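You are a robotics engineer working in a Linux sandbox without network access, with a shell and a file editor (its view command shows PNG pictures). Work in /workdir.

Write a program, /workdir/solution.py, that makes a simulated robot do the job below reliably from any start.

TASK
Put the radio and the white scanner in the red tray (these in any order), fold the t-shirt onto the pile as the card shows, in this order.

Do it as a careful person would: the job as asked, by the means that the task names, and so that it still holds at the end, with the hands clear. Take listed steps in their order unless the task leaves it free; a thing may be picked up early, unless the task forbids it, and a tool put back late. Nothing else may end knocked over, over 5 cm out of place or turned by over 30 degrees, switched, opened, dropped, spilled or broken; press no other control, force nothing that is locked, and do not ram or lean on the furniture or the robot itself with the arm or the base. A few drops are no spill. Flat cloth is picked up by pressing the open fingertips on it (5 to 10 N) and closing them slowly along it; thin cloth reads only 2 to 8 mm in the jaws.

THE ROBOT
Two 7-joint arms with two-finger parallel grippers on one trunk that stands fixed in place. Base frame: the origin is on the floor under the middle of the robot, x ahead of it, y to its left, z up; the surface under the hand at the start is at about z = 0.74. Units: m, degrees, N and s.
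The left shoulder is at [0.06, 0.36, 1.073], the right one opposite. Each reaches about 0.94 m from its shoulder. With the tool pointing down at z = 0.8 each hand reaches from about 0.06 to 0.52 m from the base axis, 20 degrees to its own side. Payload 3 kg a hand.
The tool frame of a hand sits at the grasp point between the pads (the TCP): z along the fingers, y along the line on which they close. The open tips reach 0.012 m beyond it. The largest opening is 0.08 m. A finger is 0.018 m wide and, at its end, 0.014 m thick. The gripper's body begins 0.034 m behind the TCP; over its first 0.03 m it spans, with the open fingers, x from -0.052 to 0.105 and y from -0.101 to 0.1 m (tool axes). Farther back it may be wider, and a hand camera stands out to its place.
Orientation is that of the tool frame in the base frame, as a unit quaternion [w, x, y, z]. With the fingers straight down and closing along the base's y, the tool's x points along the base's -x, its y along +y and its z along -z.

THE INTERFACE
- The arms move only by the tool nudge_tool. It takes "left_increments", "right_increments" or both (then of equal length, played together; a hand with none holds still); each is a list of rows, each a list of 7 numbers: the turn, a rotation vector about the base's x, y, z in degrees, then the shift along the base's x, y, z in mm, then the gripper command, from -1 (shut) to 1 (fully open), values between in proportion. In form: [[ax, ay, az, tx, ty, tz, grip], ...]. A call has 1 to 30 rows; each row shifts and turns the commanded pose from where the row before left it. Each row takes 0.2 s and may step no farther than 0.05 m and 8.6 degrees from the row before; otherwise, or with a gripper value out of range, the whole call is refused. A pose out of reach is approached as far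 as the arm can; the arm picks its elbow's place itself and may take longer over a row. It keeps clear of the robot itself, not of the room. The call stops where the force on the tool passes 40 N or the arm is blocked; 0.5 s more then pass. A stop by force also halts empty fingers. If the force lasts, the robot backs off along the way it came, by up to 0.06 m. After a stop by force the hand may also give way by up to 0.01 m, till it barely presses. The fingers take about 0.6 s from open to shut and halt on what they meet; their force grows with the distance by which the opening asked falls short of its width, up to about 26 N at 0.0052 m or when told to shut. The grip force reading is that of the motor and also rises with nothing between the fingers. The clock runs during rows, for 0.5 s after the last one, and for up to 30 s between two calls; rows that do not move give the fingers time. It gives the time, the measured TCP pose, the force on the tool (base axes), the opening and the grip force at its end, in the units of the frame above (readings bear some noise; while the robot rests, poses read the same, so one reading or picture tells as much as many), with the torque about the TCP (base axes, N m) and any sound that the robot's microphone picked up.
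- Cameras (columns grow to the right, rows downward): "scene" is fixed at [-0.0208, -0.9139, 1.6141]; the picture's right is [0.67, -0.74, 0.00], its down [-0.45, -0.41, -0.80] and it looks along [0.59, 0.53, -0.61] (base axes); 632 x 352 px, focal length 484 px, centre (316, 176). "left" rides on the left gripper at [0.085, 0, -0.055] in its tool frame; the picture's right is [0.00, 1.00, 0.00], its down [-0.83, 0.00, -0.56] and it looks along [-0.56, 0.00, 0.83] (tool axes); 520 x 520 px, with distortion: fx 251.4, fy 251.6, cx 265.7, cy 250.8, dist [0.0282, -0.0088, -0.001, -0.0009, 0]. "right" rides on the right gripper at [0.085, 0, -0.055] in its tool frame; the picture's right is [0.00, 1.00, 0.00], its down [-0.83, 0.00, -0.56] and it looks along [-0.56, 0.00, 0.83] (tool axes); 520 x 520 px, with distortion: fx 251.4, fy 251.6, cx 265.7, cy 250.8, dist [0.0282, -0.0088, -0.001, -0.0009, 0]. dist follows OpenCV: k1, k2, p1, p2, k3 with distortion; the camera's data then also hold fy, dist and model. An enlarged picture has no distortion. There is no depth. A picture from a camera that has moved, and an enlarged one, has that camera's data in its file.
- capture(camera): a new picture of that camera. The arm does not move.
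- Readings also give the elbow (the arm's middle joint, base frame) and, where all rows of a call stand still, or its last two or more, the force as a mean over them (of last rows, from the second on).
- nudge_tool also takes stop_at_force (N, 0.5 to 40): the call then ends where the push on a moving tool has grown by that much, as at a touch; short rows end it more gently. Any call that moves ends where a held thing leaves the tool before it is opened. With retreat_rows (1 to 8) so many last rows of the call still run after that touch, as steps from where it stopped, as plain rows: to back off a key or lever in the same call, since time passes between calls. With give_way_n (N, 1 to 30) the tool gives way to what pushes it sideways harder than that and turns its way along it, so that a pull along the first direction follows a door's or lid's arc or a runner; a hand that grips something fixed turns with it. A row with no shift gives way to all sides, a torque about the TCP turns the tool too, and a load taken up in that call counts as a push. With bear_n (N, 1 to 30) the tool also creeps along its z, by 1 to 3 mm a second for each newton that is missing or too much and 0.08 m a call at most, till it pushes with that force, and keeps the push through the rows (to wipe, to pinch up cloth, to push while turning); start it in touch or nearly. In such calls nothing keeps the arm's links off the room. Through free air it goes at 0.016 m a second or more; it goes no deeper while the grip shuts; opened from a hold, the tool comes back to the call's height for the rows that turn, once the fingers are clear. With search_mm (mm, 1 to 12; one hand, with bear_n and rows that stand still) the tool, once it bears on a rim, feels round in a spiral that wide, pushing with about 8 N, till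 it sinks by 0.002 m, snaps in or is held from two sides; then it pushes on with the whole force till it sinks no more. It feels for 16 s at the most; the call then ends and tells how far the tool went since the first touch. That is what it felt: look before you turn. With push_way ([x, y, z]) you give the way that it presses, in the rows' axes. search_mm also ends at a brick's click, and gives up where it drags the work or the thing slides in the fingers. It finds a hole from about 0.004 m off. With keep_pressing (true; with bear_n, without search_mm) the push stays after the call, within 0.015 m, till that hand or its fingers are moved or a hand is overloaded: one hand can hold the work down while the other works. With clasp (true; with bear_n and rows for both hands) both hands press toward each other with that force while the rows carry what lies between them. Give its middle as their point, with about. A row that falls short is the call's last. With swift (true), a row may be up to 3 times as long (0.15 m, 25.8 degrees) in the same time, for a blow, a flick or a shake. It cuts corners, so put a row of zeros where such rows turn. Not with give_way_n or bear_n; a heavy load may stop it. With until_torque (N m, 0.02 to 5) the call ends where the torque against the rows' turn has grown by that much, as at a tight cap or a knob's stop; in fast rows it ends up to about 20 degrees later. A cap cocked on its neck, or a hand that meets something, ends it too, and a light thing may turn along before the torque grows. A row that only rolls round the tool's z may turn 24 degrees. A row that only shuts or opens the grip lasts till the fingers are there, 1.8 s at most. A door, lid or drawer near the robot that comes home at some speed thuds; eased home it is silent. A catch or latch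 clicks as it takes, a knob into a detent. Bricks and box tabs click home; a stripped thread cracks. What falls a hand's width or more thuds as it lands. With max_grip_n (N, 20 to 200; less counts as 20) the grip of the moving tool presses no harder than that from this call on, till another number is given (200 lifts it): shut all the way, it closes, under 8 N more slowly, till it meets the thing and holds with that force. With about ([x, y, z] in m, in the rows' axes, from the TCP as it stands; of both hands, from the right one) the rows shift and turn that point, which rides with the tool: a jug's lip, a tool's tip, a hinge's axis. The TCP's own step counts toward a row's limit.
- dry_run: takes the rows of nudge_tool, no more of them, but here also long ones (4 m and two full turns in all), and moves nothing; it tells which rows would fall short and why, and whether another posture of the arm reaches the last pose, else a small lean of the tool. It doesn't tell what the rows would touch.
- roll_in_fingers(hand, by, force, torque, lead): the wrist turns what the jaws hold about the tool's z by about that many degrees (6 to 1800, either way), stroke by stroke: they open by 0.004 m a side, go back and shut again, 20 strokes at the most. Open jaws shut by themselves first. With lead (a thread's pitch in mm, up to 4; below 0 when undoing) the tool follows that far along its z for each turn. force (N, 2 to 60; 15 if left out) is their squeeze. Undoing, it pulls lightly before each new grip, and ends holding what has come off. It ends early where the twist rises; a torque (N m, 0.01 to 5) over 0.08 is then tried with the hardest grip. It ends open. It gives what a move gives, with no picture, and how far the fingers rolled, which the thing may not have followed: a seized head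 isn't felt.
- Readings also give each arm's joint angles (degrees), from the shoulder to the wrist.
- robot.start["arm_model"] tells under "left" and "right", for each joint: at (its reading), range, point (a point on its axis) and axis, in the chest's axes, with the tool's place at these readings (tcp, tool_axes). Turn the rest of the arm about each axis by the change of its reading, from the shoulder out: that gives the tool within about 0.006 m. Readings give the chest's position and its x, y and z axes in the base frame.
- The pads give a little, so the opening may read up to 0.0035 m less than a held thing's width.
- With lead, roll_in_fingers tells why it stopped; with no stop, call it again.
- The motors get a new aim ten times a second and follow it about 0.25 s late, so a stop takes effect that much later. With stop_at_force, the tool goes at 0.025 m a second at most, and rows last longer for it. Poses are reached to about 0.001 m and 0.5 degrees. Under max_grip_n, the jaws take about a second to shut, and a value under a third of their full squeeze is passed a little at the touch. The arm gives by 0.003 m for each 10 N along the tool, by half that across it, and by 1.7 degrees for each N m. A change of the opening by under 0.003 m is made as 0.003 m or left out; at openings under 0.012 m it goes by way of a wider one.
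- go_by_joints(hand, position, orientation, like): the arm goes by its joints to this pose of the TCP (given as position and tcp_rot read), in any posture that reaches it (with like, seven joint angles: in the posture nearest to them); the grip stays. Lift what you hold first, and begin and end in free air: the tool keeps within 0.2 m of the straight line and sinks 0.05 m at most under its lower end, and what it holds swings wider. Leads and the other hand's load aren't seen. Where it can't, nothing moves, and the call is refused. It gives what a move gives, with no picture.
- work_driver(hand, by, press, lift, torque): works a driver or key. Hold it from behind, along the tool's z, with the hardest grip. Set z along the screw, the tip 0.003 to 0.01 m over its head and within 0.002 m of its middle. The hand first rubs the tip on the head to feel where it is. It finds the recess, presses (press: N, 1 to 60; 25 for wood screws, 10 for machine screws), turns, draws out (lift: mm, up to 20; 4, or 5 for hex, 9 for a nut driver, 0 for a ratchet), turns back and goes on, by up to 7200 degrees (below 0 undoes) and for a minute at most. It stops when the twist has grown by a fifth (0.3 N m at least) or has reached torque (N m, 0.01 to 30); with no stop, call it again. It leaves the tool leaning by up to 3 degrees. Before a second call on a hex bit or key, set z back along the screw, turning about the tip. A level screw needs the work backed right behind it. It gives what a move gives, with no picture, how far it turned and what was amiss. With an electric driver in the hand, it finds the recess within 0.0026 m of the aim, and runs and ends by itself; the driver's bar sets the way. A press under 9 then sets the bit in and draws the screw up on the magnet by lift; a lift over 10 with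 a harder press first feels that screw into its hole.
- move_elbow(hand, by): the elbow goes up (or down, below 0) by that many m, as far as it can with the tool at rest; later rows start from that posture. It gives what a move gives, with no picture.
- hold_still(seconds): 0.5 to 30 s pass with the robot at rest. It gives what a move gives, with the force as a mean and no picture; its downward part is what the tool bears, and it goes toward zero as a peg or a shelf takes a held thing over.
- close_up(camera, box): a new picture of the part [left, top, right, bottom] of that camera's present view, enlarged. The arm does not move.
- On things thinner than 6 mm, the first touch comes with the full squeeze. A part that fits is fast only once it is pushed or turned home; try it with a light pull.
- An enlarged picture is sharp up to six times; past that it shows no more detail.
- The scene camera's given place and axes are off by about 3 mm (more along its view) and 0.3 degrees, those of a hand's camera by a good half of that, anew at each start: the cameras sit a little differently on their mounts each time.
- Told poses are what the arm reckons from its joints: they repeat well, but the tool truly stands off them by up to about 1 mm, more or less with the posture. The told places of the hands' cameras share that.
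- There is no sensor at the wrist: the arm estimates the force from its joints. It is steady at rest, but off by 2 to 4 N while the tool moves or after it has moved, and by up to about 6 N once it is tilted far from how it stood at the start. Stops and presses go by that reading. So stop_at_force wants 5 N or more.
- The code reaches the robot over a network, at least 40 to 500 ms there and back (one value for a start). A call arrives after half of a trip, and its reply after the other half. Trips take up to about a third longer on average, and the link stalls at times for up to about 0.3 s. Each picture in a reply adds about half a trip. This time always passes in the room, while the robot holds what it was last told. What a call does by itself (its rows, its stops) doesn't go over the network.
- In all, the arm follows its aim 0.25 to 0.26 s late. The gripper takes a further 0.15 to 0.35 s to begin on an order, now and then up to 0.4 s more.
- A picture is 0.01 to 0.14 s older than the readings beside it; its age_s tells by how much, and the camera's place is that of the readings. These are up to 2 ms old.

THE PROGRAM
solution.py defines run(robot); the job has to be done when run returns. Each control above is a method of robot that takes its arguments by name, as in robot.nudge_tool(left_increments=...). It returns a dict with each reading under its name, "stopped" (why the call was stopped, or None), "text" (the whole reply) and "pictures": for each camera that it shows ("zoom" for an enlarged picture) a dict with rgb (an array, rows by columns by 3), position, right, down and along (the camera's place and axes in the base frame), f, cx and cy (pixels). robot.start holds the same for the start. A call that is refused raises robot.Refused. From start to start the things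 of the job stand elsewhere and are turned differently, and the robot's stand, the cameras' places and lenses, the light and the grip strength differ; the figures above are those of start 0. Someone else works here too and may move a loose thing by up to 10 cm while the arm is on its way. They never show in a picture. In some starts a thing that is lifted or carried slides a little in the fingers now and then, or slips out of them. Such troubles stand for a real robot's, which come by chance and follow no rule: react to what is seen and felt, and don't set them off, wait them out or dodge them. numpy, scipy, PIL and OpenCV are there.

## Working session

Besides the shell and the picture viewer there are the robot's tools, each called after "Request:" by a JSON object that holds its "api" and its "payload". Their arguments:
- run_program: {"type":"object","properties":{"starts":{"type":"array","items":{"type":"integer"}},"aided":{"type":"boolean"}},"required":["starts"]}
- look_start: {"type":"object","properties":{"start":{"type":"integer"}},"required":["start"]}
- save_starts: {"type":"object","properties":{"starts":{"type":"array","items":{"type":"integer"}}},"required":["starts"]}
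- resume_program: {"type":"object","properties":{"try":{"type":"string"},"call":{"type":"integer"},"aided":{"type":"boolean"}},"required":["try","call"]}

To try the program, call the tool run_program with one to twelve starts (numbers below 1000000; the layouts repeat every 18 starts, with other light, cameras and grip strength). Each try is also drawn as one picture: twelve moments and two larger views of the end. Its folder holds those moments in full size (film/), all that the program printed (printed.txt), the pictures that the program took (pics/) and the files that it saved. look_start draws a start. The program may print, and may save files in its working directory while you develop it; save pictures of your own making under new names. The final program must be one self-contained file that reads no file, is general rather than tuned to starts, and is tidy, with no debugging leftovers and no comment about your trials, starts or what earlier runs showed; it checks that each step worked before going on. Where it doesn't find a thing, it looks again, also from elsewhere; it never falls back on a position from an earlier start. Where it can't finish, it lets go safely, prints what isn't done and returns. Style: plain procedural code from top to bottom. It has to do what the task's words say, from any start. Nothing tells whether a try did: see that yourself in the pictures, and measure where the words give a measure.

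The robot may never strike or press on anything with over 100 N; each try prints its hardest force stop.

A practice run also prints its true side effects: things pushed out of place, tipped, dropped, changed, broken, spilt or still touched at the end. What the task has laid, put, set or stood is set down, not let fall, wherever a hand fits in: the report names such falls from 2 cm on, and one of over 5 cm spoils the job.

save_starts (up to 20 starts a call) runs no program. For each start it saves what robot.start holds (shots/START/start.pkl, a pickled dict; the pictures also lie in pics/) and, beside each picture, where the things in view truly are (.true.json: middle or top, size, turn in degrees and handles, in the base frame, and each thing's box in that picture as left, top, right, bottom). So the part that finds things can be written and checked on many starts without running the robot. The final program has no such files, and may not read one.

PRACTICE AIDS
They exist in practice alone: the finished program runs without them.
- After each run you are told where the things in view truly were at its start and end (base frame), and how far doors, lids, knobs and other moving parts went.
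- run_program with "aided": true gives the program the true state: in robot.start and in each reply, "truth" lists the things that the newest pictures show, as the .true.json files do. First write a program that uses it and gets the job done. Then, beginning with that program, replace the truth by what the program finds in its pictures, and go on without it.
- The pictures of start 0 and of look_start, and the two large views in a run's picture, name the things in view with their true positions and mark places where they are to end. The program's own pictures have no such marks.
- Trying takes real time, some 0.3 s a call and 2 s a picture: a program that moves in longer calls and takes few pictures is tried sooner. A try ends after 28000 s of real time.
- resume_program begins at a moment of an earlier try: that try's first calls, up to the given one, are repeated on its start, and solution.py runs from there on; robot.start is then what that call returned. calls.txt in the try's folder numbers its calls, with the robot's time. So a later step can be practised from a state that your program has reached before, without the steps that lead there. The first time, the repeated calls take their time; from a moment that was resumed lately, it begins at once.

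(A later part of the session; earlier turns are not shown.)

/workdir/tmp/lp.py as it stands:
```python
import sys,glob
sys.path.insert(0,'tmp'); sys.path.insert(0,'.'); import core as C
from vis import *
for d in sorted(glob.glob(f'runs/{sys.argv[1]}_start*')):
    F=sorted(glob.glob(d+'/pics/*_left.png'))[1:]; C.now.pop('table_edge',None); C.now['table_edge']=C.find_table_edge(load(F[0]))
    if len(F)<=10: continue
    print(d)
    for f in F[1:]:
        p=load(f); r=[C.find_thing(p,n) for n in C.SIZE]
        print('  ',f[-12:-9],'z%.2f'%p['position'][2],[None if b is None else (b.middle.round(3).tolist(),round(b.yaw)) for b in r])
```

```bash
cd /workdir; R=062; cat runs/${R}_start*/printed.txt; python3 chk.py $R tmp/fin.png; python3 allst.py $R; python3 tmp/q.py $R; python3 tmp/lp.py $R
```

```text
3018 L12 over far/near/left/right [5, 2, 8, -2] tucks 0 pile back [7.0, 3.0]
3019 L13 over far/near/left/right [7, 4, -1, 8] tucks 0 pile back [-23.0, -5.0]
3020 L14 over far/near/left/right [-5, 11, 6, 4] tucks 0 pile back [-4.0, -7.0]
3021 L15 over far/near/left/right [-2, 16, 2, 6] tucks 0 pile back [-5.0, -3.0]
3022 L16 over far/near/left/right [18, 0, 6, 11] tucks 0 pile back [7.0, -2.0]
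3023 L17 over far/near/left/right [8, 3, 5, 6] tucks 0 pile back [11.0, 2.0]
3024 L0 over far/near/left/right [7, 1, 2, 8] tucks 0 pile back [3.0, -4.0]
3025 L1 over far/near/left/right [16, 1, 8, 10] tucks 0 pile back [11.0, 1.0]
3026 L2 over far/near/left/right [16, 6, 14, 4] tucks 0 pile back [10.0, 6.0]
3027 L3 over far/near/left/right [6, 11, 1, 8] tucks 0 pile back [-4.0, -8.0]
3028 L4 over far/near/left/right [3, 11, 4, 4] tucks 0 pile back [-3.0, -3.0]
3029 L5 over far/near/left/right [7, 3, 5, 2] tucks 0 pile back [9.0, -1.0]
062_start3018 L12 e 0.220 text u,w,ang [12.2, 9.1, 2.6] tucks 0 strip 0.680 x 0.277 packet 0.349 x 0.284 pile yaw 2 x 0.46
062_start3019 L13 e 0.318 text u,w,ang [15.9, 0.2, -0.6] tucks 0 strip 0.670 x 0.275 packet 0.346 x 0.269 pile yaw 7 x 0.54
062_start3020 L14 e 0.218 text u,w,ang [5.5, -1.8, -0.0] tucks 0 strip 0.659 x 0.273 packet 0.341 x 0.280 pile yaw 2 x 0.45
062_start3021 L15 e 0.270 text u,w,ang [12.1, -4.9, -2.0] tucks 0 strip 0.667 x 0.281 packet 0.330 x 0.279 pile yaw 2 x 0.50
062_start3022 L16 e 0.215 text u,w,ang [23.8, -13.3, -3.3] tucks 0 strip 0.681 x 0.285 packet 0.348 x 0.295 pile yaw 1 x 0.46
062_start3023 L17 e 0.321 text u,w,ang [18.4, 2.5, 2.8] tucks 0 strip 0.692 x 0.288 packet 0.339 x 0.287 pile yaw 4 x 0.53
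062_start3024 L0  e 0.270 text u,w,ang [15.2, 2.8, -0.0] tucks 0 strip 0.667 x 0.271 packet 0.333 x 0.275 pile yaw 2 x 0.49
062_start3025 L1  e 0.273 text u,w,ang [23.8, 10.2, 4.1] tucks 0 strip 0.657 x 0.279 packet 0.353 x 0.290 pile yaw 2 x 0.51
062_start3026 L2  e 0.222 text u,w,ang [21.8, 8.3, 4.4] tucks 0 strip 0.657 x 0.289 packet 0.347 x 0.293 pile yaw 2 x 0.43
062_start3027 L3  e 0.421 text u,w,ang [9.9, 2.7, 2.2] tucks 0 strip 0.671 x 0.281 packet 0.337 x 0.285 pile yaw 16 x 0.59
062_start3028 L4  e 0.221 text u,w,ang [9.6, -3.2, 0.7] tucks 0 strip 0.656 x 0.276 packet 0.344 x 0.277 pile yaw 2 x 0.42
062_start3029 L5  e 0.270 text u,w,ang [13.9, -1.2, -0.0] tucks 0 strip 0.665 x 0.277 packet 0.340 x 0.279 pile yaw 2 x 0.51
3018 bare    1   1 -0.1 | shirt   12    7  2.9 | g99 37.6 g90 14.9
3025 bare    1  -0 -0.0 | shirt   24    9  4.0 | g99 33.6 g90 16.6
3020 bare    1   0 -0.1 | shirt    3   -2  0.9 | g99 24.9 g90 15.3
3027 bare    2  -0 -0.3 | shirt    9    2  3.1 | g99 23.2 g90 14.0
3026 bare    1   0 -0.1 | shirt   22    8  5.0 | g99 20.1 g90 13.4
3024 bare    2   0 -0.2 | shirt   17    2  0.9 | g99 19.4 g90 13.5
3022 bare    1  -0 -0.2 | shirt   24  -14 -2.7 | g99 19.2 g90 11.5
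3021 bare    1  -0 -0.3 | shirt   12   -5 -2.2 | g99 19.1 g90 12.5
3029 bare    1  -0 -0.3 | shirt   14   -2  0.1 | g99 18.7 g90 13.7
3019 bare    1   0 -0.2 | shirt   16   -1 -0.7 | g99 17.1 g90 11.6
3028 bare    1   0  0.1 | shirt   10   -4  0.7 | g99 15.5 g90 11.4
3023 bare    2   0  0.1 | shirt   19    2  2.5 | g99 15.0 g90 10.2
[ 1.1  0.  -0.1 15.   0.2  1.2 21.9 13.2] [0.3 0.2 0.1 6.1 6.2 2.3 6.7 1.8]
runs/062_start3020
   006 z1.35 [([0.38, 0.107], 24), ([0.625, 0.189], 45)]
   008 z0.96 [([0.381, 0.106], 25), ([0.627, 0.186], 43)]
   010 z0.88 [([0.381, 0.106], 24), None]
   021 z1.35 [([0.399, 0.186], -45), ([0.623, 0.189], 45)]
   023 z0.95 [([0.4, 0.187], -49), None]
   025 z0.88 [([0.397, 0.188], -48), None]
   037 z1.35 [([0.406, 0.374], -90), ([0.624, 0.189], 46)]
   039 z1.35 [([0.406, 0.374], -90), ([0.624, 0.189], 47)]
   042 z0.95 [None, ([0.628, 0.188], 45)]
   044 z0.88 [None, ([0.625, 0.187], 45)]
   056 z1.35 [([0.406, 0.374], -90), ([0.522, 0.374], -90)]
   059 z1.35 [([0.406, 0.374], -90), ([0.522, 0.374], -90)]
runs/062_start3022
   006 z1.35 [([0.321, 0.174], 32), ([0.555, 0.153], 69)]
   008 z0.95 [([0.328, 0.175], 33), None]
   010 z0.88 [([0.35, 0.171], 34), None]
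   016 z1.35 [([0.399, 0.159], 32), ([0.554, 0.153], 69)]
   018 z0.95 [([0.404, 0.159], 31), None]
   021 z0.88 [([0.404, 0.158], 32), None]
   033 z1.35 [([0.403, 0.372], -90), ([0.554, 0.153], 68)]
   035 z1.35 [([0.404, 0.372], -90), ([0.555, 0.154], 69)]
   037 z0.95 [None, ([0.558, 0.153], 69)]
   040 z0.88 [None, ([0.557, 0.15], 68)]
   052 z1.35 [([0.402, 0.371], -90), ([0.518, 0.375], -90)]
   054 z1.35 [([0.402, 0.371], -90), ([0.518, 0.375], -90)]
runs/062_start3025
   006 z1.35 [([0.488, 0.166], 0), ([0.769, 0.145], 18)]
   008 z0.95 [([0.488, 0.167], 0), ([0.777, 0.145], 18)]
   011 z0.88 [([0.487, 0.168], 0), None]
   023 z1.35 [([0.466, 0.369], -90), ([0.769, 0.145], 18)]
   025 z1.35 [([0.467, 0.37], -90), ([0.769, 0.144], 19)]
   028 z0.95 [None, ([0.77, 0.148], 18)]
   030 z0.88 [None, ([0.771, 0.148], 19)]
   040 z1.35 [([0.467, 0.37], -90), ([0.751, 0.152], 7)]
   043 z0.95 [None, ([0.753, 0.154], 7)]
   045 z0.88 [None, ([0.753, 0.154], 7)]
   057 z1.35 [([0.467, 0.369], -90), ([0.574, 0.367], -90)]
   059 z1.35 [([0.467, 0.371], -90), ([0.574, 0.367], -90)]
runs/062_start3028
   006 z1.35 [([0.39, 0.161], 0), ([0.627, 0.247], 63)]
   009 z0.95 [([0.392, 0.161], 0), None]
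   011 z0.88 [([0.395, 0.161], 0), None]
   024 z1.35 [([0.414, 0.419], -90), ([0.627, 0.247], 63)]
   026 z1.35 [([0.414, 0.421], -90), ([0.627, 0.247], 62)]
   029 z0.95 [None, ([0.623, 0.244], 63)]
   031 z0.88 [None, ([0.621, 0.241], 63)]
   041 z1.35 [([0.413, 0.42], -90), ([0.621, 0.25], 65)]
   044 z0.95 [None, ([0.618, 0.246], 66)]
   047 z0.88 [None, ([0.617, 0.242], 65)]
   055 z1.35 [([0.413, 0.42], -90), ([0.544, 0.271], 66)]
   057 z0.95 [None, ([0.541, 0.267], 65)]
   060 z0.88 [None, ([0.54, 0.264], 65)]
   072 z1.35 [([0.414, 0.42], -90), ([0.528, 0.425], -90)]
   074 z1.35 [([0.414, 0.42], -90), ([0.528, 0.425], -90)]
```

View /workdir/tmp/fin.png

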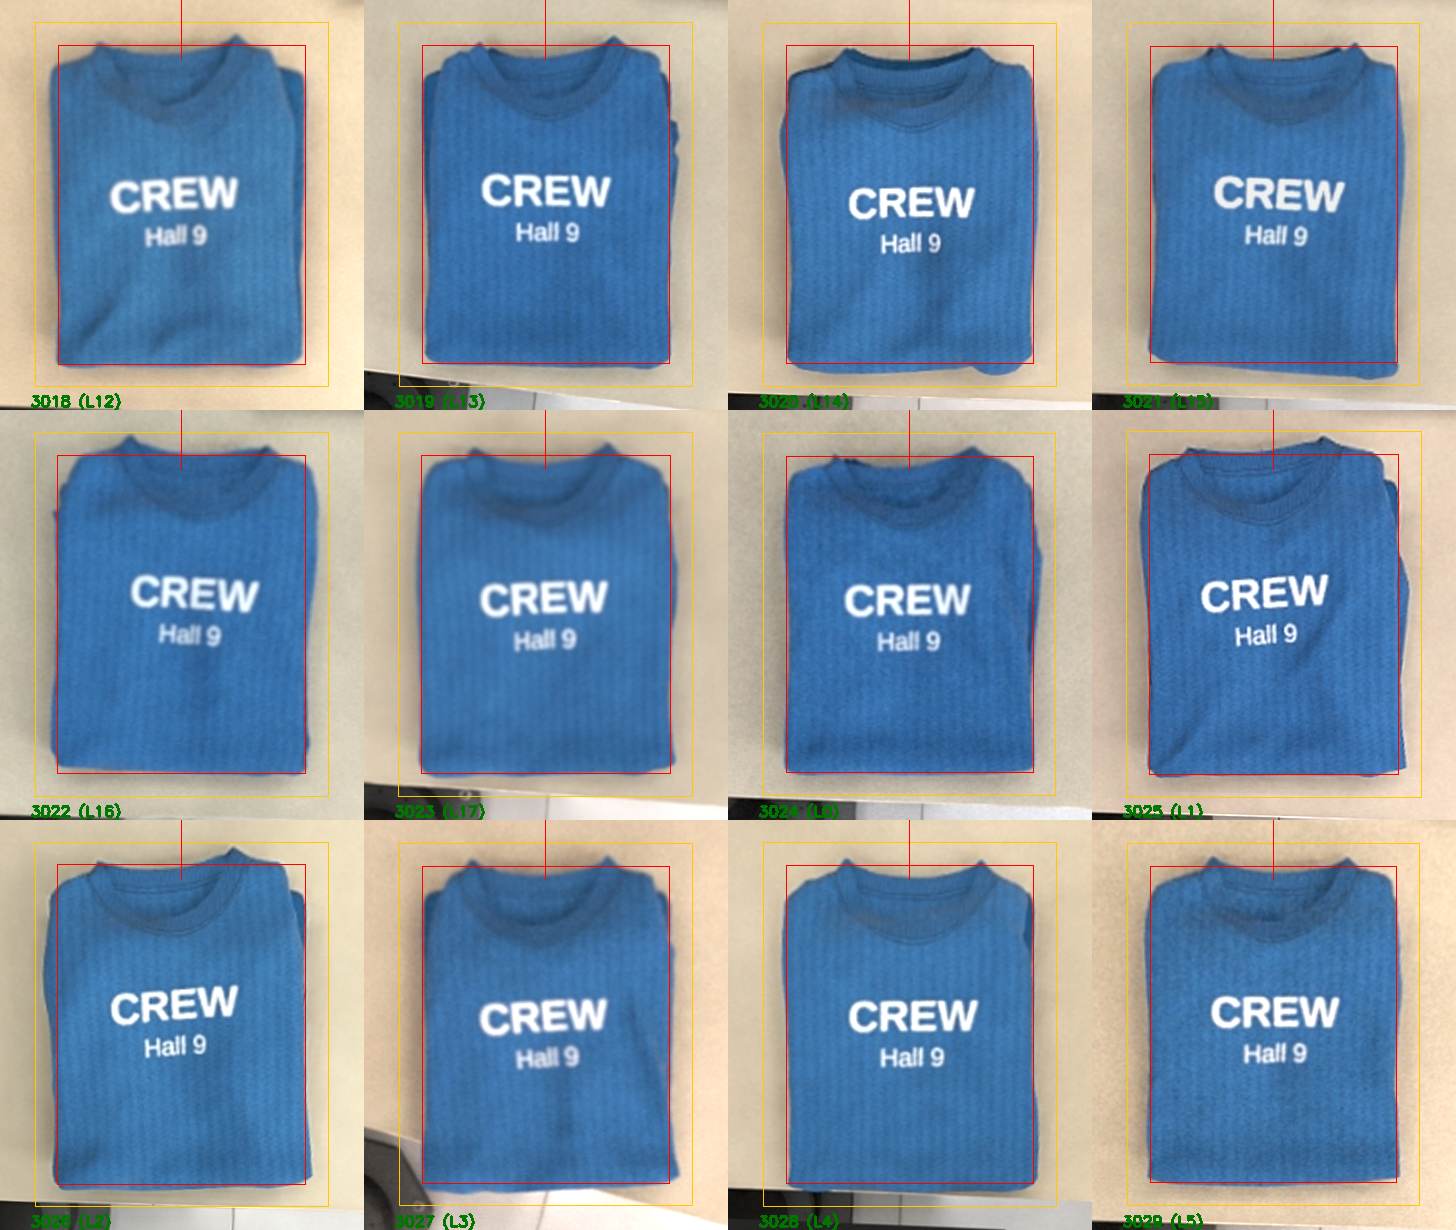

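```bash
cd /workdir; python3 - <<'E'
def rd(s):
    L=[l.split() for l in open(f'runs/062_start{s}/calls.txt')]
    t=[0]+[float(l[1]) for l in L]
    return [(int(l[0]),l[3][:5],round(t[i+1]-t[i],1)) for i,l in enumerate(L)]
a,b=rd(3018),rd(3029)
for i in range(40,104): print(*[x[i] if i<len(x) else None for x in (a,b)])
E
grep -H "STOP" runs/0[4-6]*/log.txt | grep -v "stow\|pick_up\|sweep" | cut -c1-330 | tail -40
```

```text
(41, 'nudge', 3.2) (41, 'nudge', 2.6)
(42, 'captu', 0.0) (42, 'captu', 0.2)
(43, 'nudge', 1.6) (43, 'nudge', 1.7)
(44, 'nudge', 1.0) (44, 'nudge', 1.0)
(45, 'nudge', 5.5) (45, 'nudge', 5.6)
(46, 'nudge', 4.2) (46, 'nudge', 4.7)
(47, 'nudge', 2.3) (47, 'nudge', 3.0)
(48, 'nudge', 1.0) (48, 'nudge', 1.0)
(49, 'nudge', 2.3) (49, 'nudge', 2.1)
(50, 'nudge', 5.6) (50, 'nudge', 6.3)
(51, 'nudge', 6.3) (51, 'nudge', 6.6)
(52, 'nudge', 1.2) (52, 'nudge', 2.0)
(53, 'nudge', 1.2) (53, 'nudge', 1.4)
(54, 'nudge', 1.7) (54, 'nudge', 1.9)
(55, 'go_by', 3.2) (55, 'go_by', 2.2)
(56, 'go_by', 3.2) (56, 'go_by', 3.2)
(57, 'captu', 0.0) (57, 'captu', 0.1)
(58, 'nudge', 3.3) (58, 'nudge', 4.0)
(59, 'nudge', 2.5) (59, 'nudge', 2.6)
(60, 'nudge', 1.1) (60, 'nudge', 1.1)
(61, 'nudge', 6.0) (61, 'nudge', 5.6)
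(62, 'nudge', 0.8) (62, 'nudge', 3.8)
(63, 'nudge', 3.8) (63, 'nudge', 2.0)
(64, 'nudge', 1.3) (64, 'nudge', 2.0)
(65, 'nudge', 1.9) (65, 'go_by', 2.4)
(66, 'go_by', 2.4) (66, 'go_by', 4.8)
(67, 'go_by', 4.7) (67, 'captu', 0.1)
(68, 'captu', 0.1) (68, 'nudge', 5.6)
(69, 'nudge', 5.4) (69, 'nudge', 1.4)
(70, 'nudge', 1.3) (70, 'nudge', 1.0)
(71, 'nudge', 1.5) (71, 'nudge', 2.5)
(72, 'nudge', 5.5) (72, 'nudge', 2.1)
(73, 'nudge', 2.0) (73, 'nudge', 1.9)
(74, 'nudge', 1.1) (74, 'nudge', 1.1)
(75, 'nudge', 1.2) (75, 'nudge', 3.0)
(76, 'nudge', 5.5) (76, 'nudge', 5.7)
(77, 'nudge', 5.6) (77, 'nudge', 2.6)
(78, 'nudge', 2.4) (78, 'nudge', 1.2)
(79, 'nudge', 5.6) (79, 'nudge', 2.2)
(80, 'nudge', 2.1) (80, 'nudge', 0.9)
(81, 'nudge', 0.8) (81, 'nudge', 1.8)
(82, 'nudge', 1.7) (82, 'go_by', 3.7)
(83, 'go_by', 3.7) (83, 'go_by', 4.9)
(84, 'go_by', 4.7) (84, 'captu', 0.1)
(85, 'captu', 0.1) (85, 'go_by', 2.6)
(86, 'go_by', 2.4) (86, 'captu', 0.1)
(87, 'captu', 0.1) (87, 'nudge', 4.1)
(88, 'nudge', 3.8) (88, 'nudge', 2.4)
(89, 'nudge', 2.2) (89, 'nudge', 15.4)
(90, 'nudge', 14.2) (90, 'nudge', 0.9)
(91, 'nudge', 0.7) (91, 'nudge', 1.7)
(92, 'nudge', 1.6) (92, 'go_by', 3.5)
(93, 'go_by', 3.4) (93, 'captu', 0.1)
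(94, 'captu', 0.1) (94, 'nudge', 2.9)
(95, 'nudge', 2.8) (95, 'nudge', 1.5)
(96, 'nudge', 1.3) (96, 'nudge', 1.0)
(97, 'nudge', 1.2) (97, 'nudge', 2.4)
(98, 'nudge', 2.4) (98, 'nudge', 2.6)
(99, 'nudge', 2.4) (99, 'nudge', 1.1)
(100, 'nudge', 1.1) (100, 'nudge', 1.1)
(101, 'nudge', 1.0) (101, 'nudge', 2.1)
(102, 'nudge', 1.8) (102, 'nudge', 6.6)
(103, 'nudge', 6.2) (103, 'hold_', 2.1)
(104, 'hold_', 2.1) (104, 'nudge', 5.0)
runs/044_start1314/log.txt:355 main:960/draw_off_rim:496    t=644/562 l [0.45  0.254 0.775] F[-1.4, 0.1, 2.8] o0.0000 STOP stopped in row 6 (left hand): the force on the tool changed by as much as was asked; the commanded pose now lies on the row's line, as far along as the tool got
runs/044_start1314/log.txt:356 main:960/draw_off_rim:497    t=646/563 l [0.438 0.236 0.775] F[-0.6, -0.8, 1.0] o0.0101 STOP stopped in row 5 (left hand): the force on the tool passed its limit at 40 N (the readings are from after the stop); the commanded pose is now the measured one
runs/044_start1314/log.txt:368 main:960/draw_off_rim:496    t=668/581 l [0.448 0.25  0.774] F[-0.1, -0.3, 0.4] o0.0000 STOP stopped in row 5 (left hand): the force on the tool changed by as much as was asked; the commanded pose now lies on the row's line, as far along as the tool got
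runs/044_start1314/log.txt:369 main:960/draw_off_rim:497    t=669/582 l [0.442 0.24  0.775] F[0.7, -1.4, -0.4] o0.0000 STOP stopped in row 4 (left hand): the force on the tool passed its limit at 40 N (the readings are from after the stop); the commanded pose is now the measured one
runs/044_start1314/log.txt:381 main:960/draw_off_rim:496    t=692/599 l [0.447 0.248 0.775] F[0.3, -1.6, 0.7] o0.0000 STOP stopped in row 6 (left hand): the force on the tool changed by as much as was asked; the commanded pose now lies on the row's line, as far along as the tool got
runs/044_start1314/log.txt:382 main:960/draw_off_rim:497    t=693/600 l [0.437 0.233 0.775] F[0.0, -1.9, 1.5] o0.0076 STOP stopped in row 5 (left hand): the force on the tool passed its limit at 40 N (the readings are from after the stop); the commanded pose is now the measured one
runs/044_start1314/log.txt:394 main:960/draw_off_rim:496    t=716/619 l [0.447 0.243 0.774] F[0.3, 0.2, 1.6] o0.0000 STOP stopped in row 6 (left hand): the force on the tool changed by as much as was asked; the commanded pose now lies on the row's line, as far along as the tool got
runs/044_start1314/log.txt:395 main:960/draw_off_rim:497    t=717/620 l [0.438 0.231 0.775] F[0.1, -0.3, -0.7] o0.0031 STOP stopped in row 5 (left hand): the force on the tool passed its limit at 40 N (the readings are from after the stop); the commanded pose is now the measured one
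runs/044_start1314/log.txt:407 main:960/draw_off_rim:496    t=741/641 l [0.446 0.242 0.775] F[-0.3, 0.0, 0.3] o0.0000 STOP stopped in row 6 (left hand): the force on the tool changed by as much as was asked; the commanded pose now lies on the row's line, as far along as the tool got
runs/044_start1314/log.txt:408 main:960/draw_off_rim:497    t=742/642 l [0.442 0.236 0.775] F[-1.1, 1.4, 2.7] o0.0000 STOP stopped in row 3 (left hand): the force on the tool passed its limit at 40 N (the readings are from after the stop); the commanded pose is now the measured one
runs/044_start1315/log.txt: 60 main:947/draw_off_rim:496    t=90/87 l [0.455 0.358 0.782] F[0.8, 0.2, 1.5] o0.0000 STOP stopped in row 3 (left hand): the force on the tool changed by as much as was asked; the commanded pose now lies on the row's line, as far along as the tool got
runs/044_start1316/log.txt:137 main:960/draw_off_rim:496    t=210/205 l [0.388 0.195 0.778] F[0.3, 0.5, 0.6] o0.0000 STOP stopped in row 4 (left hand): the force on the tool changed by as much as was asked; the commanded pose now lies on the row's line, as far along as the tool got
runs/044_start1316/log.txt:215 main:947/draw_off_rim:496    t=330/314 l [0.531 0.227 0.782] F[-0.3, 0.9, 1.5] o0.0000 STOP stopped in row 3 (left hand): the force on the tool changed by as much as was asked; the commanded pose now lies on the row's line, as far along as the tool got
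runs/044_start1317/log.txt: 66 main:960/draw_off_rim:496    t=95/84 l [0.712 0.163 0.798] F[-0.8, 0.4, 0.0] o0.0000 STOP stopped in row 6 (left hand): the force on the tool changed by as much as was asked; the commanded pose now lies on the row's line, as far along as the tool got
runs/044_start1317/log.txt:240 main:957                     t=316/279 l [0.612 0.235 0.797] F[0.1, 1.7, -2.0] o0.0255 STOP stopped in row 4 (left hand): the held thing left the tool; the commanded pose is now the measured one
runs/045_start1310/log.txt: 10 main:942                     t=13/13 l [0.384 0.106 0.778] F[1.2, -0.2, 0.6] o0.0000 STOP stopped in row 7 (left hand): the force on the tool changed by as much as was asked; the commanded pose now lies on the row's line, as far along as the tool got
runs/045_start1310/log.txt: 22 main:942                     t=28/28 l [0.384 0.106 0.778] F[1.6, -0.5, 1.2] o0.0000 STOP stopped in row 6 (left hand): the force on the tool changed by as much as was asked; the commanded pose now lies on the row's line, as far along as the tool got
runs/045_start1310/log.txt: 23 main:944                     t=29/30 l [0.389 0.096 0.778] F[1.4, -1.8, 0.0] o0.0002 STOP stopped in row 6 (left hand): the force on the tool passed its limit at 40 N (the readings are from after the stop); the commanded pose is now the measured one
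runs/045_start1310/log.txt: 34 main:942                     t=42/42 l [0.384 0.105 0.778] F[0.5, -0.6, -0.1] o0.0200 STOP stopped in row 6 (left hand): the force on the tool changed by as much as was asked; the commanded pose now lies on the row's line, as far along as the tool got
runs/045_start1310/log.txt: 46 main:942                     t=56/56 l [0.384 0.106 0.778] F[0.9, 0.2, 2.4] o0.0198 STOP stopped in row 7 (left hand): the force on the tool changed by as much as was asked; the commanded pose now lies on the row's line, as far along as the tool got
runs/045_start1310/log.txt: 47 main:944                     t=58/57 l [0.385 0.104 0.778] F[1.0, -0.3, 2.4] o0.0200 STOP stopped in row 4 (left hand): the force on the tool passed its limit at 40 N (the readings are from after the stop); the commanded pose is now the measured one
runs/045_start1310/log.txt: 58 main:942                     t=70/71 l [0.628 0.19  0.774] F[1.4, 0.6, 1.6] o0.0000 STOP stopped in row 8 (left hand): the force on the tool changed by as much as was asked; the commanded pose now lies on the row's line, as far along as the tool got
runs/045_start1310/log.txt: 70 main:942                     t=86/87 l [0.628 0.19  0.774] F[1.8, -1.1, 1.2] o0.0000 STOP stopped in row 8 (left hand): the force on the tool changed by as much as was asked; the commanded pose now lies on the row's line, as far along as the tool got
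runs/045_start1310/log.txt: 82 main:942                     t=101/103 l [0.619 0.197 0.774] F[0.5, -0.8, 0.2] o0.0198 STOP stopped in row 8 (left hand): the force on the tool changed by as much as was asked; the commanded pose now lies on the row's line, as far along as the tool got
runs/045_start1310/log.txt: 94 main:942                     t=116/118 l [0.62  0.197 0.774] F[1.0, 0.0, 0.0] o0.0205 STOP stopped in row 8 (left hand): the force on the tool changed by as much as was asked; the commanded pose now lies on the row's line, as far along as the tool got
runs/045_start1311/log.txt: 10 main:942                     t=16/14 l [0.435 0.164 0.778] F[0.2, -1.0, 2.8] o0.0000 STOP stopped in row 7 (left hand): the force on the tool changed by as much as was asked; the commanded pose now lies on the row's line, as far along as the tool got
runs/045_start1311/log.txt: 22 main:942                     t=34/31 l [0.434 0.164 0.778] F[0.2, -0.4, 1.4] o0.0000 STOP stopped in row 7 (left hand): the force on the tool changed by as much as was asked; the commanded pose now lies on the row's line, as far along as the tool got
runs/045_start1311/log.txt: 23 main:944                     t=36/33 l [0.427 0.151 0.778] F[-2.4, -2.2, 8.3] o0.0066 STOP stopped in row 7 (left hand): the force on the tool passed its limit at 40 N (the readings are from after the stop); the commanded pose is now the measured one
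runs/045_start1311/log.txt: 34 main:942                     t=51/47 l [0.432 0.16  0.778] F[0.4, -0.8, 1.0] o0.0199 STOP stopped in row 6 (left hand): the force on the tool changed by as much as was asked; the commanded pose now lies on the row's line, as far along as the tool got
runs/045_start1311/log.txt: 46 main:942                     t=69/62 l [0.432 0.16  0.778] F[-0.2, 0.7, 2.7] o0.0201 STOP stopped in row 7 (left hand): the force on the tool changed by as much as was asked; the commanded pose now lies on the row's line, as far along as the tool got
runs/045_start1311/log.txt: 47 main:944                     t=71/64 l [0.427 0.152 0.778] F[2.1, -1.1, 1.1] o0.0201 STOP stopped in row 5 (left hand): the force on the tool passed its limit at 40 N (the readings are from after the stop); the commanded pose is now the measured one
runs/045_start1311/log.txt: 58 main:942                     t=87/80 l [0.614 0.234 0.774] F[0.8, 1.5, 2.0] o0.0000 STOP stopped in row 8 (left hand): the force on the tool changed by as much as was asked; the commanded pose now lies on the row's line, as far along as the tool got
runs/045_start1311/log.txt: 70 main:942                     t=104/98 l [0.615 0.234 0.774] F[-0.1, 0.5, 2.9] o0.0000 STOP stopped in row 8 (left hand): the force on the tool changed by as much as was asked; the commanded pose now lies on the row's line, as far along as the tool got
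runs/045_start1311/log.txt: 82 main:942                     t=122/115 l [0.607 0.23  0.774] F[0.2, 0.3, 2.0] o0.0197 STOP stopped in row 8 (left hand): the force on the tool changed by as much as was asked; the commanded pose now lies on the row's line, as far along as the tool got
runs/045_start1311/log.txt: 94 main:942                     t=139/130 l [0.608 0.23  0.774] F[0.0, -0.5, 2.9] o0.0202 STOP stopped in row 8 (left hand): the force on the tool changed by as much as was asked; the commanded pose now lies on the row's line, as far along as the tool got
runs/046_start1319/log.txt:181 main:969                     t=282/260 l [0.566 0.137 0.797] F[-0.4, 1.6, -0.6] o0.0378 STOP stopped in row 16 (left hand): the held thing left the tool; the commanded pose is now the measured one
runs/047_start1341/log.txt:109 main:975                     t=178/154 l [0.411 0.26  0.797] F[1.1, 1.2, -0.3] o0.0256 STOP stopped in row 4 (left hand): the held thing left the tool; the commanded pose is now the measured one
runs/060_start1515/log.txt:138 slide_pile:767               t=359/1567 r [ 0.626 -0.467  0.758] F[-1.1, 1.8, -0.6] o0.0799 STOP stopped in row 7 (right hand): the force on the tool passed its limit at 40 N (the readings are from after the stop); the commanded pose is now the measured one
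runs/060_start1528/log.txt:138 slide_pile:767               t=388/1609 r [ 0.462 -0.445  0.757] F[-0.4, -0.8, 0.3] o0.0800 STOP stopped in row 7 (right hand): the force on the tool changed by as much as was asked; the commanded pose now lies on the row's line, as far along as the tool go
runs/060_start1557/log.txt:131 slide_pile:767               t=340/1665 r [ 0.428 -0.468  0.757] F[-0.4, 0.1, 0.1] o0.0800 STOP stopped in row 7 (right hand): the force on the tool changed by as much as was asked; the commanded pose now lies on the row's line, as far along as the tool go
```

```bash
cd /workdir; grep -H "limit at 40" runs/0[3-6]*/log.txt | grep -v "main:" | cut -c1-210 | tail -30; echo; grep -h "fold_near" runs/060_start15{16,28,32,57,62}/log.txt | cut -c1-200
```

```text
runs/034_start344/log.txt: 61 fold_near_si:607/set_fingers:362 t=111/443 l [0.37  0.071 0.755] F[-0.3, -1.0, 2.0] o0.0027 r [ 0.31  -0.436  0.756] F[1.6, 1.9, 2.7] o0.0037 STOP stopped in row 1 (right hand): th
runs/036_start353/log.txt:103 turn_over_on:725/pinch:422   t=232/1238 r [0.693 0.088 0.764] F[-0.7, -0.4, 1.6] o0.0504 STOP stopped in row 2 (left hand): the force on the tool passed its limit at 40 N (the read
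runs/060_start1515/log.txt:138 slide_pile:767               t=359/1567 r [ 0.626 -0.467  0.758] F[-1.1, 1.8, -0.6] o0.0799 STOP stopped in row 7 (right hand): the force on the tool passed its limit at 40 N (the

 77 fold_near_si:671/go:398      t=150/443 l [0.45 0.45 1.15] F[1.9, -0.9, -3.2] o0.0802 
 78 fold_near_si:671/go:398      t=153/446 r [ 0.534 -0.026  1.28 ] F[1.9, -0.4, 0.8] o0.0802 
 79 fold_near_si:671/capture:406 PIC right
 80 fold_near_si:685             t=156/450 l [0.424 0.256 0.9  ] F[1.3, -0.3, -2.4] o0.0502 r [ 0.369 -0.253  0.9  ] F[1.4, 1.6, 2.4] o0.0502 
 81 fold_near_si:687/pinch:446   t=159/456 l [0.375 0.258 0.761] F[2.8, 0.4, -1.9] o0.0502 r [ 0.319 -0.252  0.761] F[0.9, 0.4, 2.6] o0.0502 
 82 fold_near_si:687/pinch:449   t=160/465 l [0.375 0.258 0.754] F[1.9, 1.3, -0.4] o0.0498 r [ 0.319 -0.252  0.755] F[-5.6, 2.8, 20.3] o0.0498 
 83 fold_near_si:687/set_fingers:391 t=166/508 l [0.376 0.257 0.754] F[3.3, 0.5, 1.3] o0.0038 r [ 0.319 -0.252  0.755] F[-0.5, 0.9, 8.2] o0.0046 
 84 fold_near_si:699             t=169/543 l [0.55  0.259 0.767] F[1.8, -1.1, -1.4] o0.0038 r [ 0.57 -0.25  0.77] F[-0.7, -0.1, 1.6] o0.0027 
 85 fold_near_si:700/set_fingers:391 t=175/586 l [0.551 0.259 0.767] F[1.7, -0.5, -1.7] o0.0296 r [ 0.57 -0.25  0.77] F[-0.5, 1.4, 0.7] o0.0304 
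 86 fold_near_si:700/release:460 t=176/598 l [0.577 0.304 0.896] F[1.5, -0.2, -1.6] o0.0798 r [ 0.598 -0.295  0.9  ] F[2.2, 1.0, 1.5] o0.0802 
      fold_near_side(0.2677 ([0.4279, -0.5084] 1.3874 0.3487 0.2717)) -> [0.5858, -0.045]
 77 fold_near_si:671/go:398      t=190/492 l [0.45 0.45 1.15] F[0.8, 0.4, -0.8] o0.0798 
 78 fold_near_si:671/go:398      t=194/494 r [ 0.535 -0.075  1.28 ] F[-0.3, -0.6, -0.2] o0.0796 
 79 fold_near_si:671/capture:406 PIC right
 80 fold_near_si:685             t=198/500 l [0.406 0.207 0.9  ] F[-0.5, 0.9, -0.2] o0.0493 r [ 0.355 -0.312  0.9  ] F[-1.9, 0.0, -1.6] o0.0496 
 81 fold_near_si:687/pinch:446   t=201/506 l [0.357 0.207 0.76 ] F[-1.2, 2.1, -0.7] o0.0493 r [ 0.306 -0.312  0.76 ] F[0.1, -1.3, 0.8] o0.0496 
 82 fold_near_si:687/pinch:449   t=202/517 l [0.358 0.208 0.754] F[-2.7, -0.4, 3.8] o0.0492 r [ 0.306 -0.312  0.754] F[-1.8, -0.7, 6.0] o0.0494 
 83 fold_near_si:687/set_fingers:391 t=208/572 l [0.358 0.208 0.755] F[-1.3, 4.1, 3.1] o0.0031 r [ 0.306 -0.312  0.755] F[2.3, 0.0, 3.4] o0.0035 
 84 fold_near_si:699             t=212/618 l [0.558 0.206 0.767] F[-2.3, -0.1, -1.0] o0.0031 r [ 0.556 -0.313  0.771] F[-0.8, -1.2, 0.4] o0.0034 
 85 fold_near_si:700/set_fingers:391 t=214/639 l [0.558 0.206 0.767] F[-1.9, 0.2, -1.8] o0.0301 r [ 0.556 -0.313  0.771] F[-0.3, -0.9, -0.2] o0.0304 
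 86 fold_near_si:700/release:460 t=216/659 l [0.585 0.251 0.896] F[-1.4, 0.5, -2.0] o0.0797 r [ 0.585 -0.358  0.901] F[-0.8, -0.4, 0.4] o0.0800 
      fold_near_side(0.2717 ([0.4568, -0.6356] -2.9540 0.3541 0.2757)) -> [0.5777, -0.095]
 55 fold_near_si:671/go:398      t=124/387 l [0.45 0.45 1.15] F[-1.1, 0.0, 0.7] o0.0799 
 56 fold_near_si:671/go:398      t=127/390 r [ 0.535 -0.217  1.28 ] F[-0.8, 0.8, -0.8] o0.0799 
 57 fold_near_si:671/capture:406 PIC right
 58 fold_near_si:685             t=132/395 l [0.411 0.069 0.9  ] F[-1.9, -0.5, 0.8] o0.0500 r [ 0.362 -0.445  0.901] F[-0.1, 2.1, 1.3] o0.0500 
 59 fold_near_si:687/pinch:446   t=136/408 l [0.362 0.07  0.761] F[-2.8, 0.3, 1.6] o0.0500 r [ 0.312 -0.446  0.761] F[-0.8, 3.3, 3.0] o0.0500 
 60 fold_near_si:687/pinch:449   t=137/423 l [0.361 0.069 0.755] F[-2.2, 2.1, 6.7] o0.0499 r [ 0.312 -0.445  0.755] F[-1.6, 2.3, 8.3] o0.0500 
 61 fold_near_si:687/set_fingers:391 t=141/461 l [0.363 0.068 0.755] F[0.6, -0.4, 4.4] o0.0034 r [ 0.312 -0.446  0.755] F[-2.3, 2.8, 8.2] o0.0023 
 62 fold_near_si:699             t=145/518 l [0.551 0.071 0.767] F[-1.7, -0.5, 1.1] o0.0034 r [ 0.564 -0.443  0.769] F[-1.7, 0.5, 1.0] o0.0023 
 63 fold_near_si:700/set_fingers:391 t=151/574 l [0.551 0.071 0.767] F[-1.3, -0.5, 1.2] o0.0304 r [ 0.564 -0.444  0.769] F[-1.8, 0.6, -0.1] o0.0304 
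 64 fold_near_si:700/release:460 t=153/591 l [0.579 0.116 0.896] F[-1.0, 0.5, 1.4] o0.0799 r [ 0.591 -0.489  0.9  ] F[-1.4, 1.8, -0.6] o0.0797 
      fold_near_side(0.2737 ([0.4421, -0.7375] 0.7384 0.3526 0.2777)) -> [0.5822, -0.237]
 55 fold_near_si:671/go:398      t=119/452 l [0.45 0.45 1.15] F[2.2, 0.8, -0.2] o0.0800 
 56 fold_near_si:671/go:398      t=122/456 r [ 0.535 -0.069  1.28 ] F[-0.1, -0.2, -0.2] o0.0796 
 57 fold_near_si:671/capture:406 PIC right
 58 fold_near_si:685             t=126/461 l [0.422 0.204 0.9  ] F[1.1, 1.6, 0.7] o0.0498 r [ 0.367 -0.299  0.9  ] F[0.1, 1.4, 0.5] o0.0496 
 59 fold_near_si:687/pinch:446   t=130/470 l [0.372 0.204 0.76 ] F[1.2, 1.2, 0.5] o0.0498 r [ 0.316 -0.3    0.76 ] F[-1.4, 1.4, 1.1] o0.0496 
 60 fold_near_si:687/pinch:449   t=131/483 l [0.372 0.204 0.754] F[0.0, 1.0, 3.0] o0.0498 r [ 0.317 -0.3    0.755] F[-0.8, 1.5, 6.4] o0.0496 
 61 fold_near_si:687/set_fingers:391 t=137/534 l [0.372 0.204 0.754] F[2.5, 1.2, 2.8] o0.0030 r [ 0.317 -0.3    0.755] F[-0.7, 0.9, 4.0] o0.0028 
 62 fold_near_si:699             t=141/577 l [0.558 0.204 0.767] F[-0.3, 1.0, 0.4] o0.0030 r [ 0.568 -0.3    0.77 ] F[-2.4, -0.1, 1.2] o0.0028 
 63 fold_near_si:700/set_fingers:391 t=142/593 l [0.557 0.203 0.768] F[0.2, 1.6, 0.2] o0.0300 r [ 0.568 -0.3    0.77 ] F[-1.8, 0.3, 0.7] o0.0298 
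 64 fold_near_si:700/release:460 t=145/610 l [0.585 0.248 0.898] F[1.3, 1.0, 1.2] o0.0800 r [ 0.597 -0.345  0.9  ] F[-1.5, 0.2, -0.2] o0.0800 
      fold_near_side(0.2701 ([0.4473, -0.6284] 7.0501 0.3517 0.2741)) -> [0.5861, -0.089]
 59 fold_near_si:671/go:398      t=113/346 l [0.45  0.45  1.151] F[0.9, -0.9, -2.0] o0.0801 
 60 fold_near_si:671/go:398      t=116/349 r [ 0.534 -0.054  1.28 ] F[-1.4, -1.8, 1.3] o0.0801 
 61 fold_near_si:671/capture:406 PIC right
 62 fold_near_si:685             t=120/354 l [0.412 0.229 0.899] F[1.7, 0.4, 0.2] o0.0499 r [ 0.363 -0.282  0.9  ] F[-0.3, -0.8, 1.0] o0.0499 
 63 fold_near_si:687/pinch:446   t=123/360 l [0.36  0.23  0.761] F[-0.3, 0.0, -0.9] o0.0499 r [ 0.313 -0.282  0.761] F[0.1, 0.0, 0.9] o0.0499 
 64 fold_near_si:687/pinch:449   t=124/369 l [0.362 0.23  0.755] F[-0.7, -0.3, 3.0] o0.0499 r [ 0.313 -0.282  0.755] F[-0.4, 0.0, 4.7] o0.0499 
 65 fold_near_si:687/set_fingers:391 t=130/425 l [0.362 0.23  0.755] F[1.2, 0.1, 4.1] o0.0035 r [ 0.314 -0.283  0.755] F[-0.4, 0.9, 7.2] o0.0022 
 66 fold_near_si:699             t=134/484 l [0.548 0.232 0.766] F[0.1, 0.5, -0.5] o0.0035 r [ 0.565 -0.279  0.77 ] F[-1.4, 0.1, 0.9] o0.0020 
 67 fold_near_si:700/set_fingers:391 t=135/499 l [0.547 0.232 0.766] F[0.8, 0.1, -1.5] o0.0297 r [ 0.565 -0.279  0.77 ] F[-1.2, 0.2, 0.8] o0.0299 
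 68 fold_near_si:700/release:460 t=136/518 l [0.575 0.277 0.895] F[-1.0, -0.3, -1.6] o0.0796 r [ 0.592 -0.325  0.901] F[-0.4, 0.1, 0.6] o0.0799 
      fold_near_side(0.2684 ([0.4497, -0.5327] -0.4801 0.3502 0.2724)) -> [0.5793, -0.074]
```

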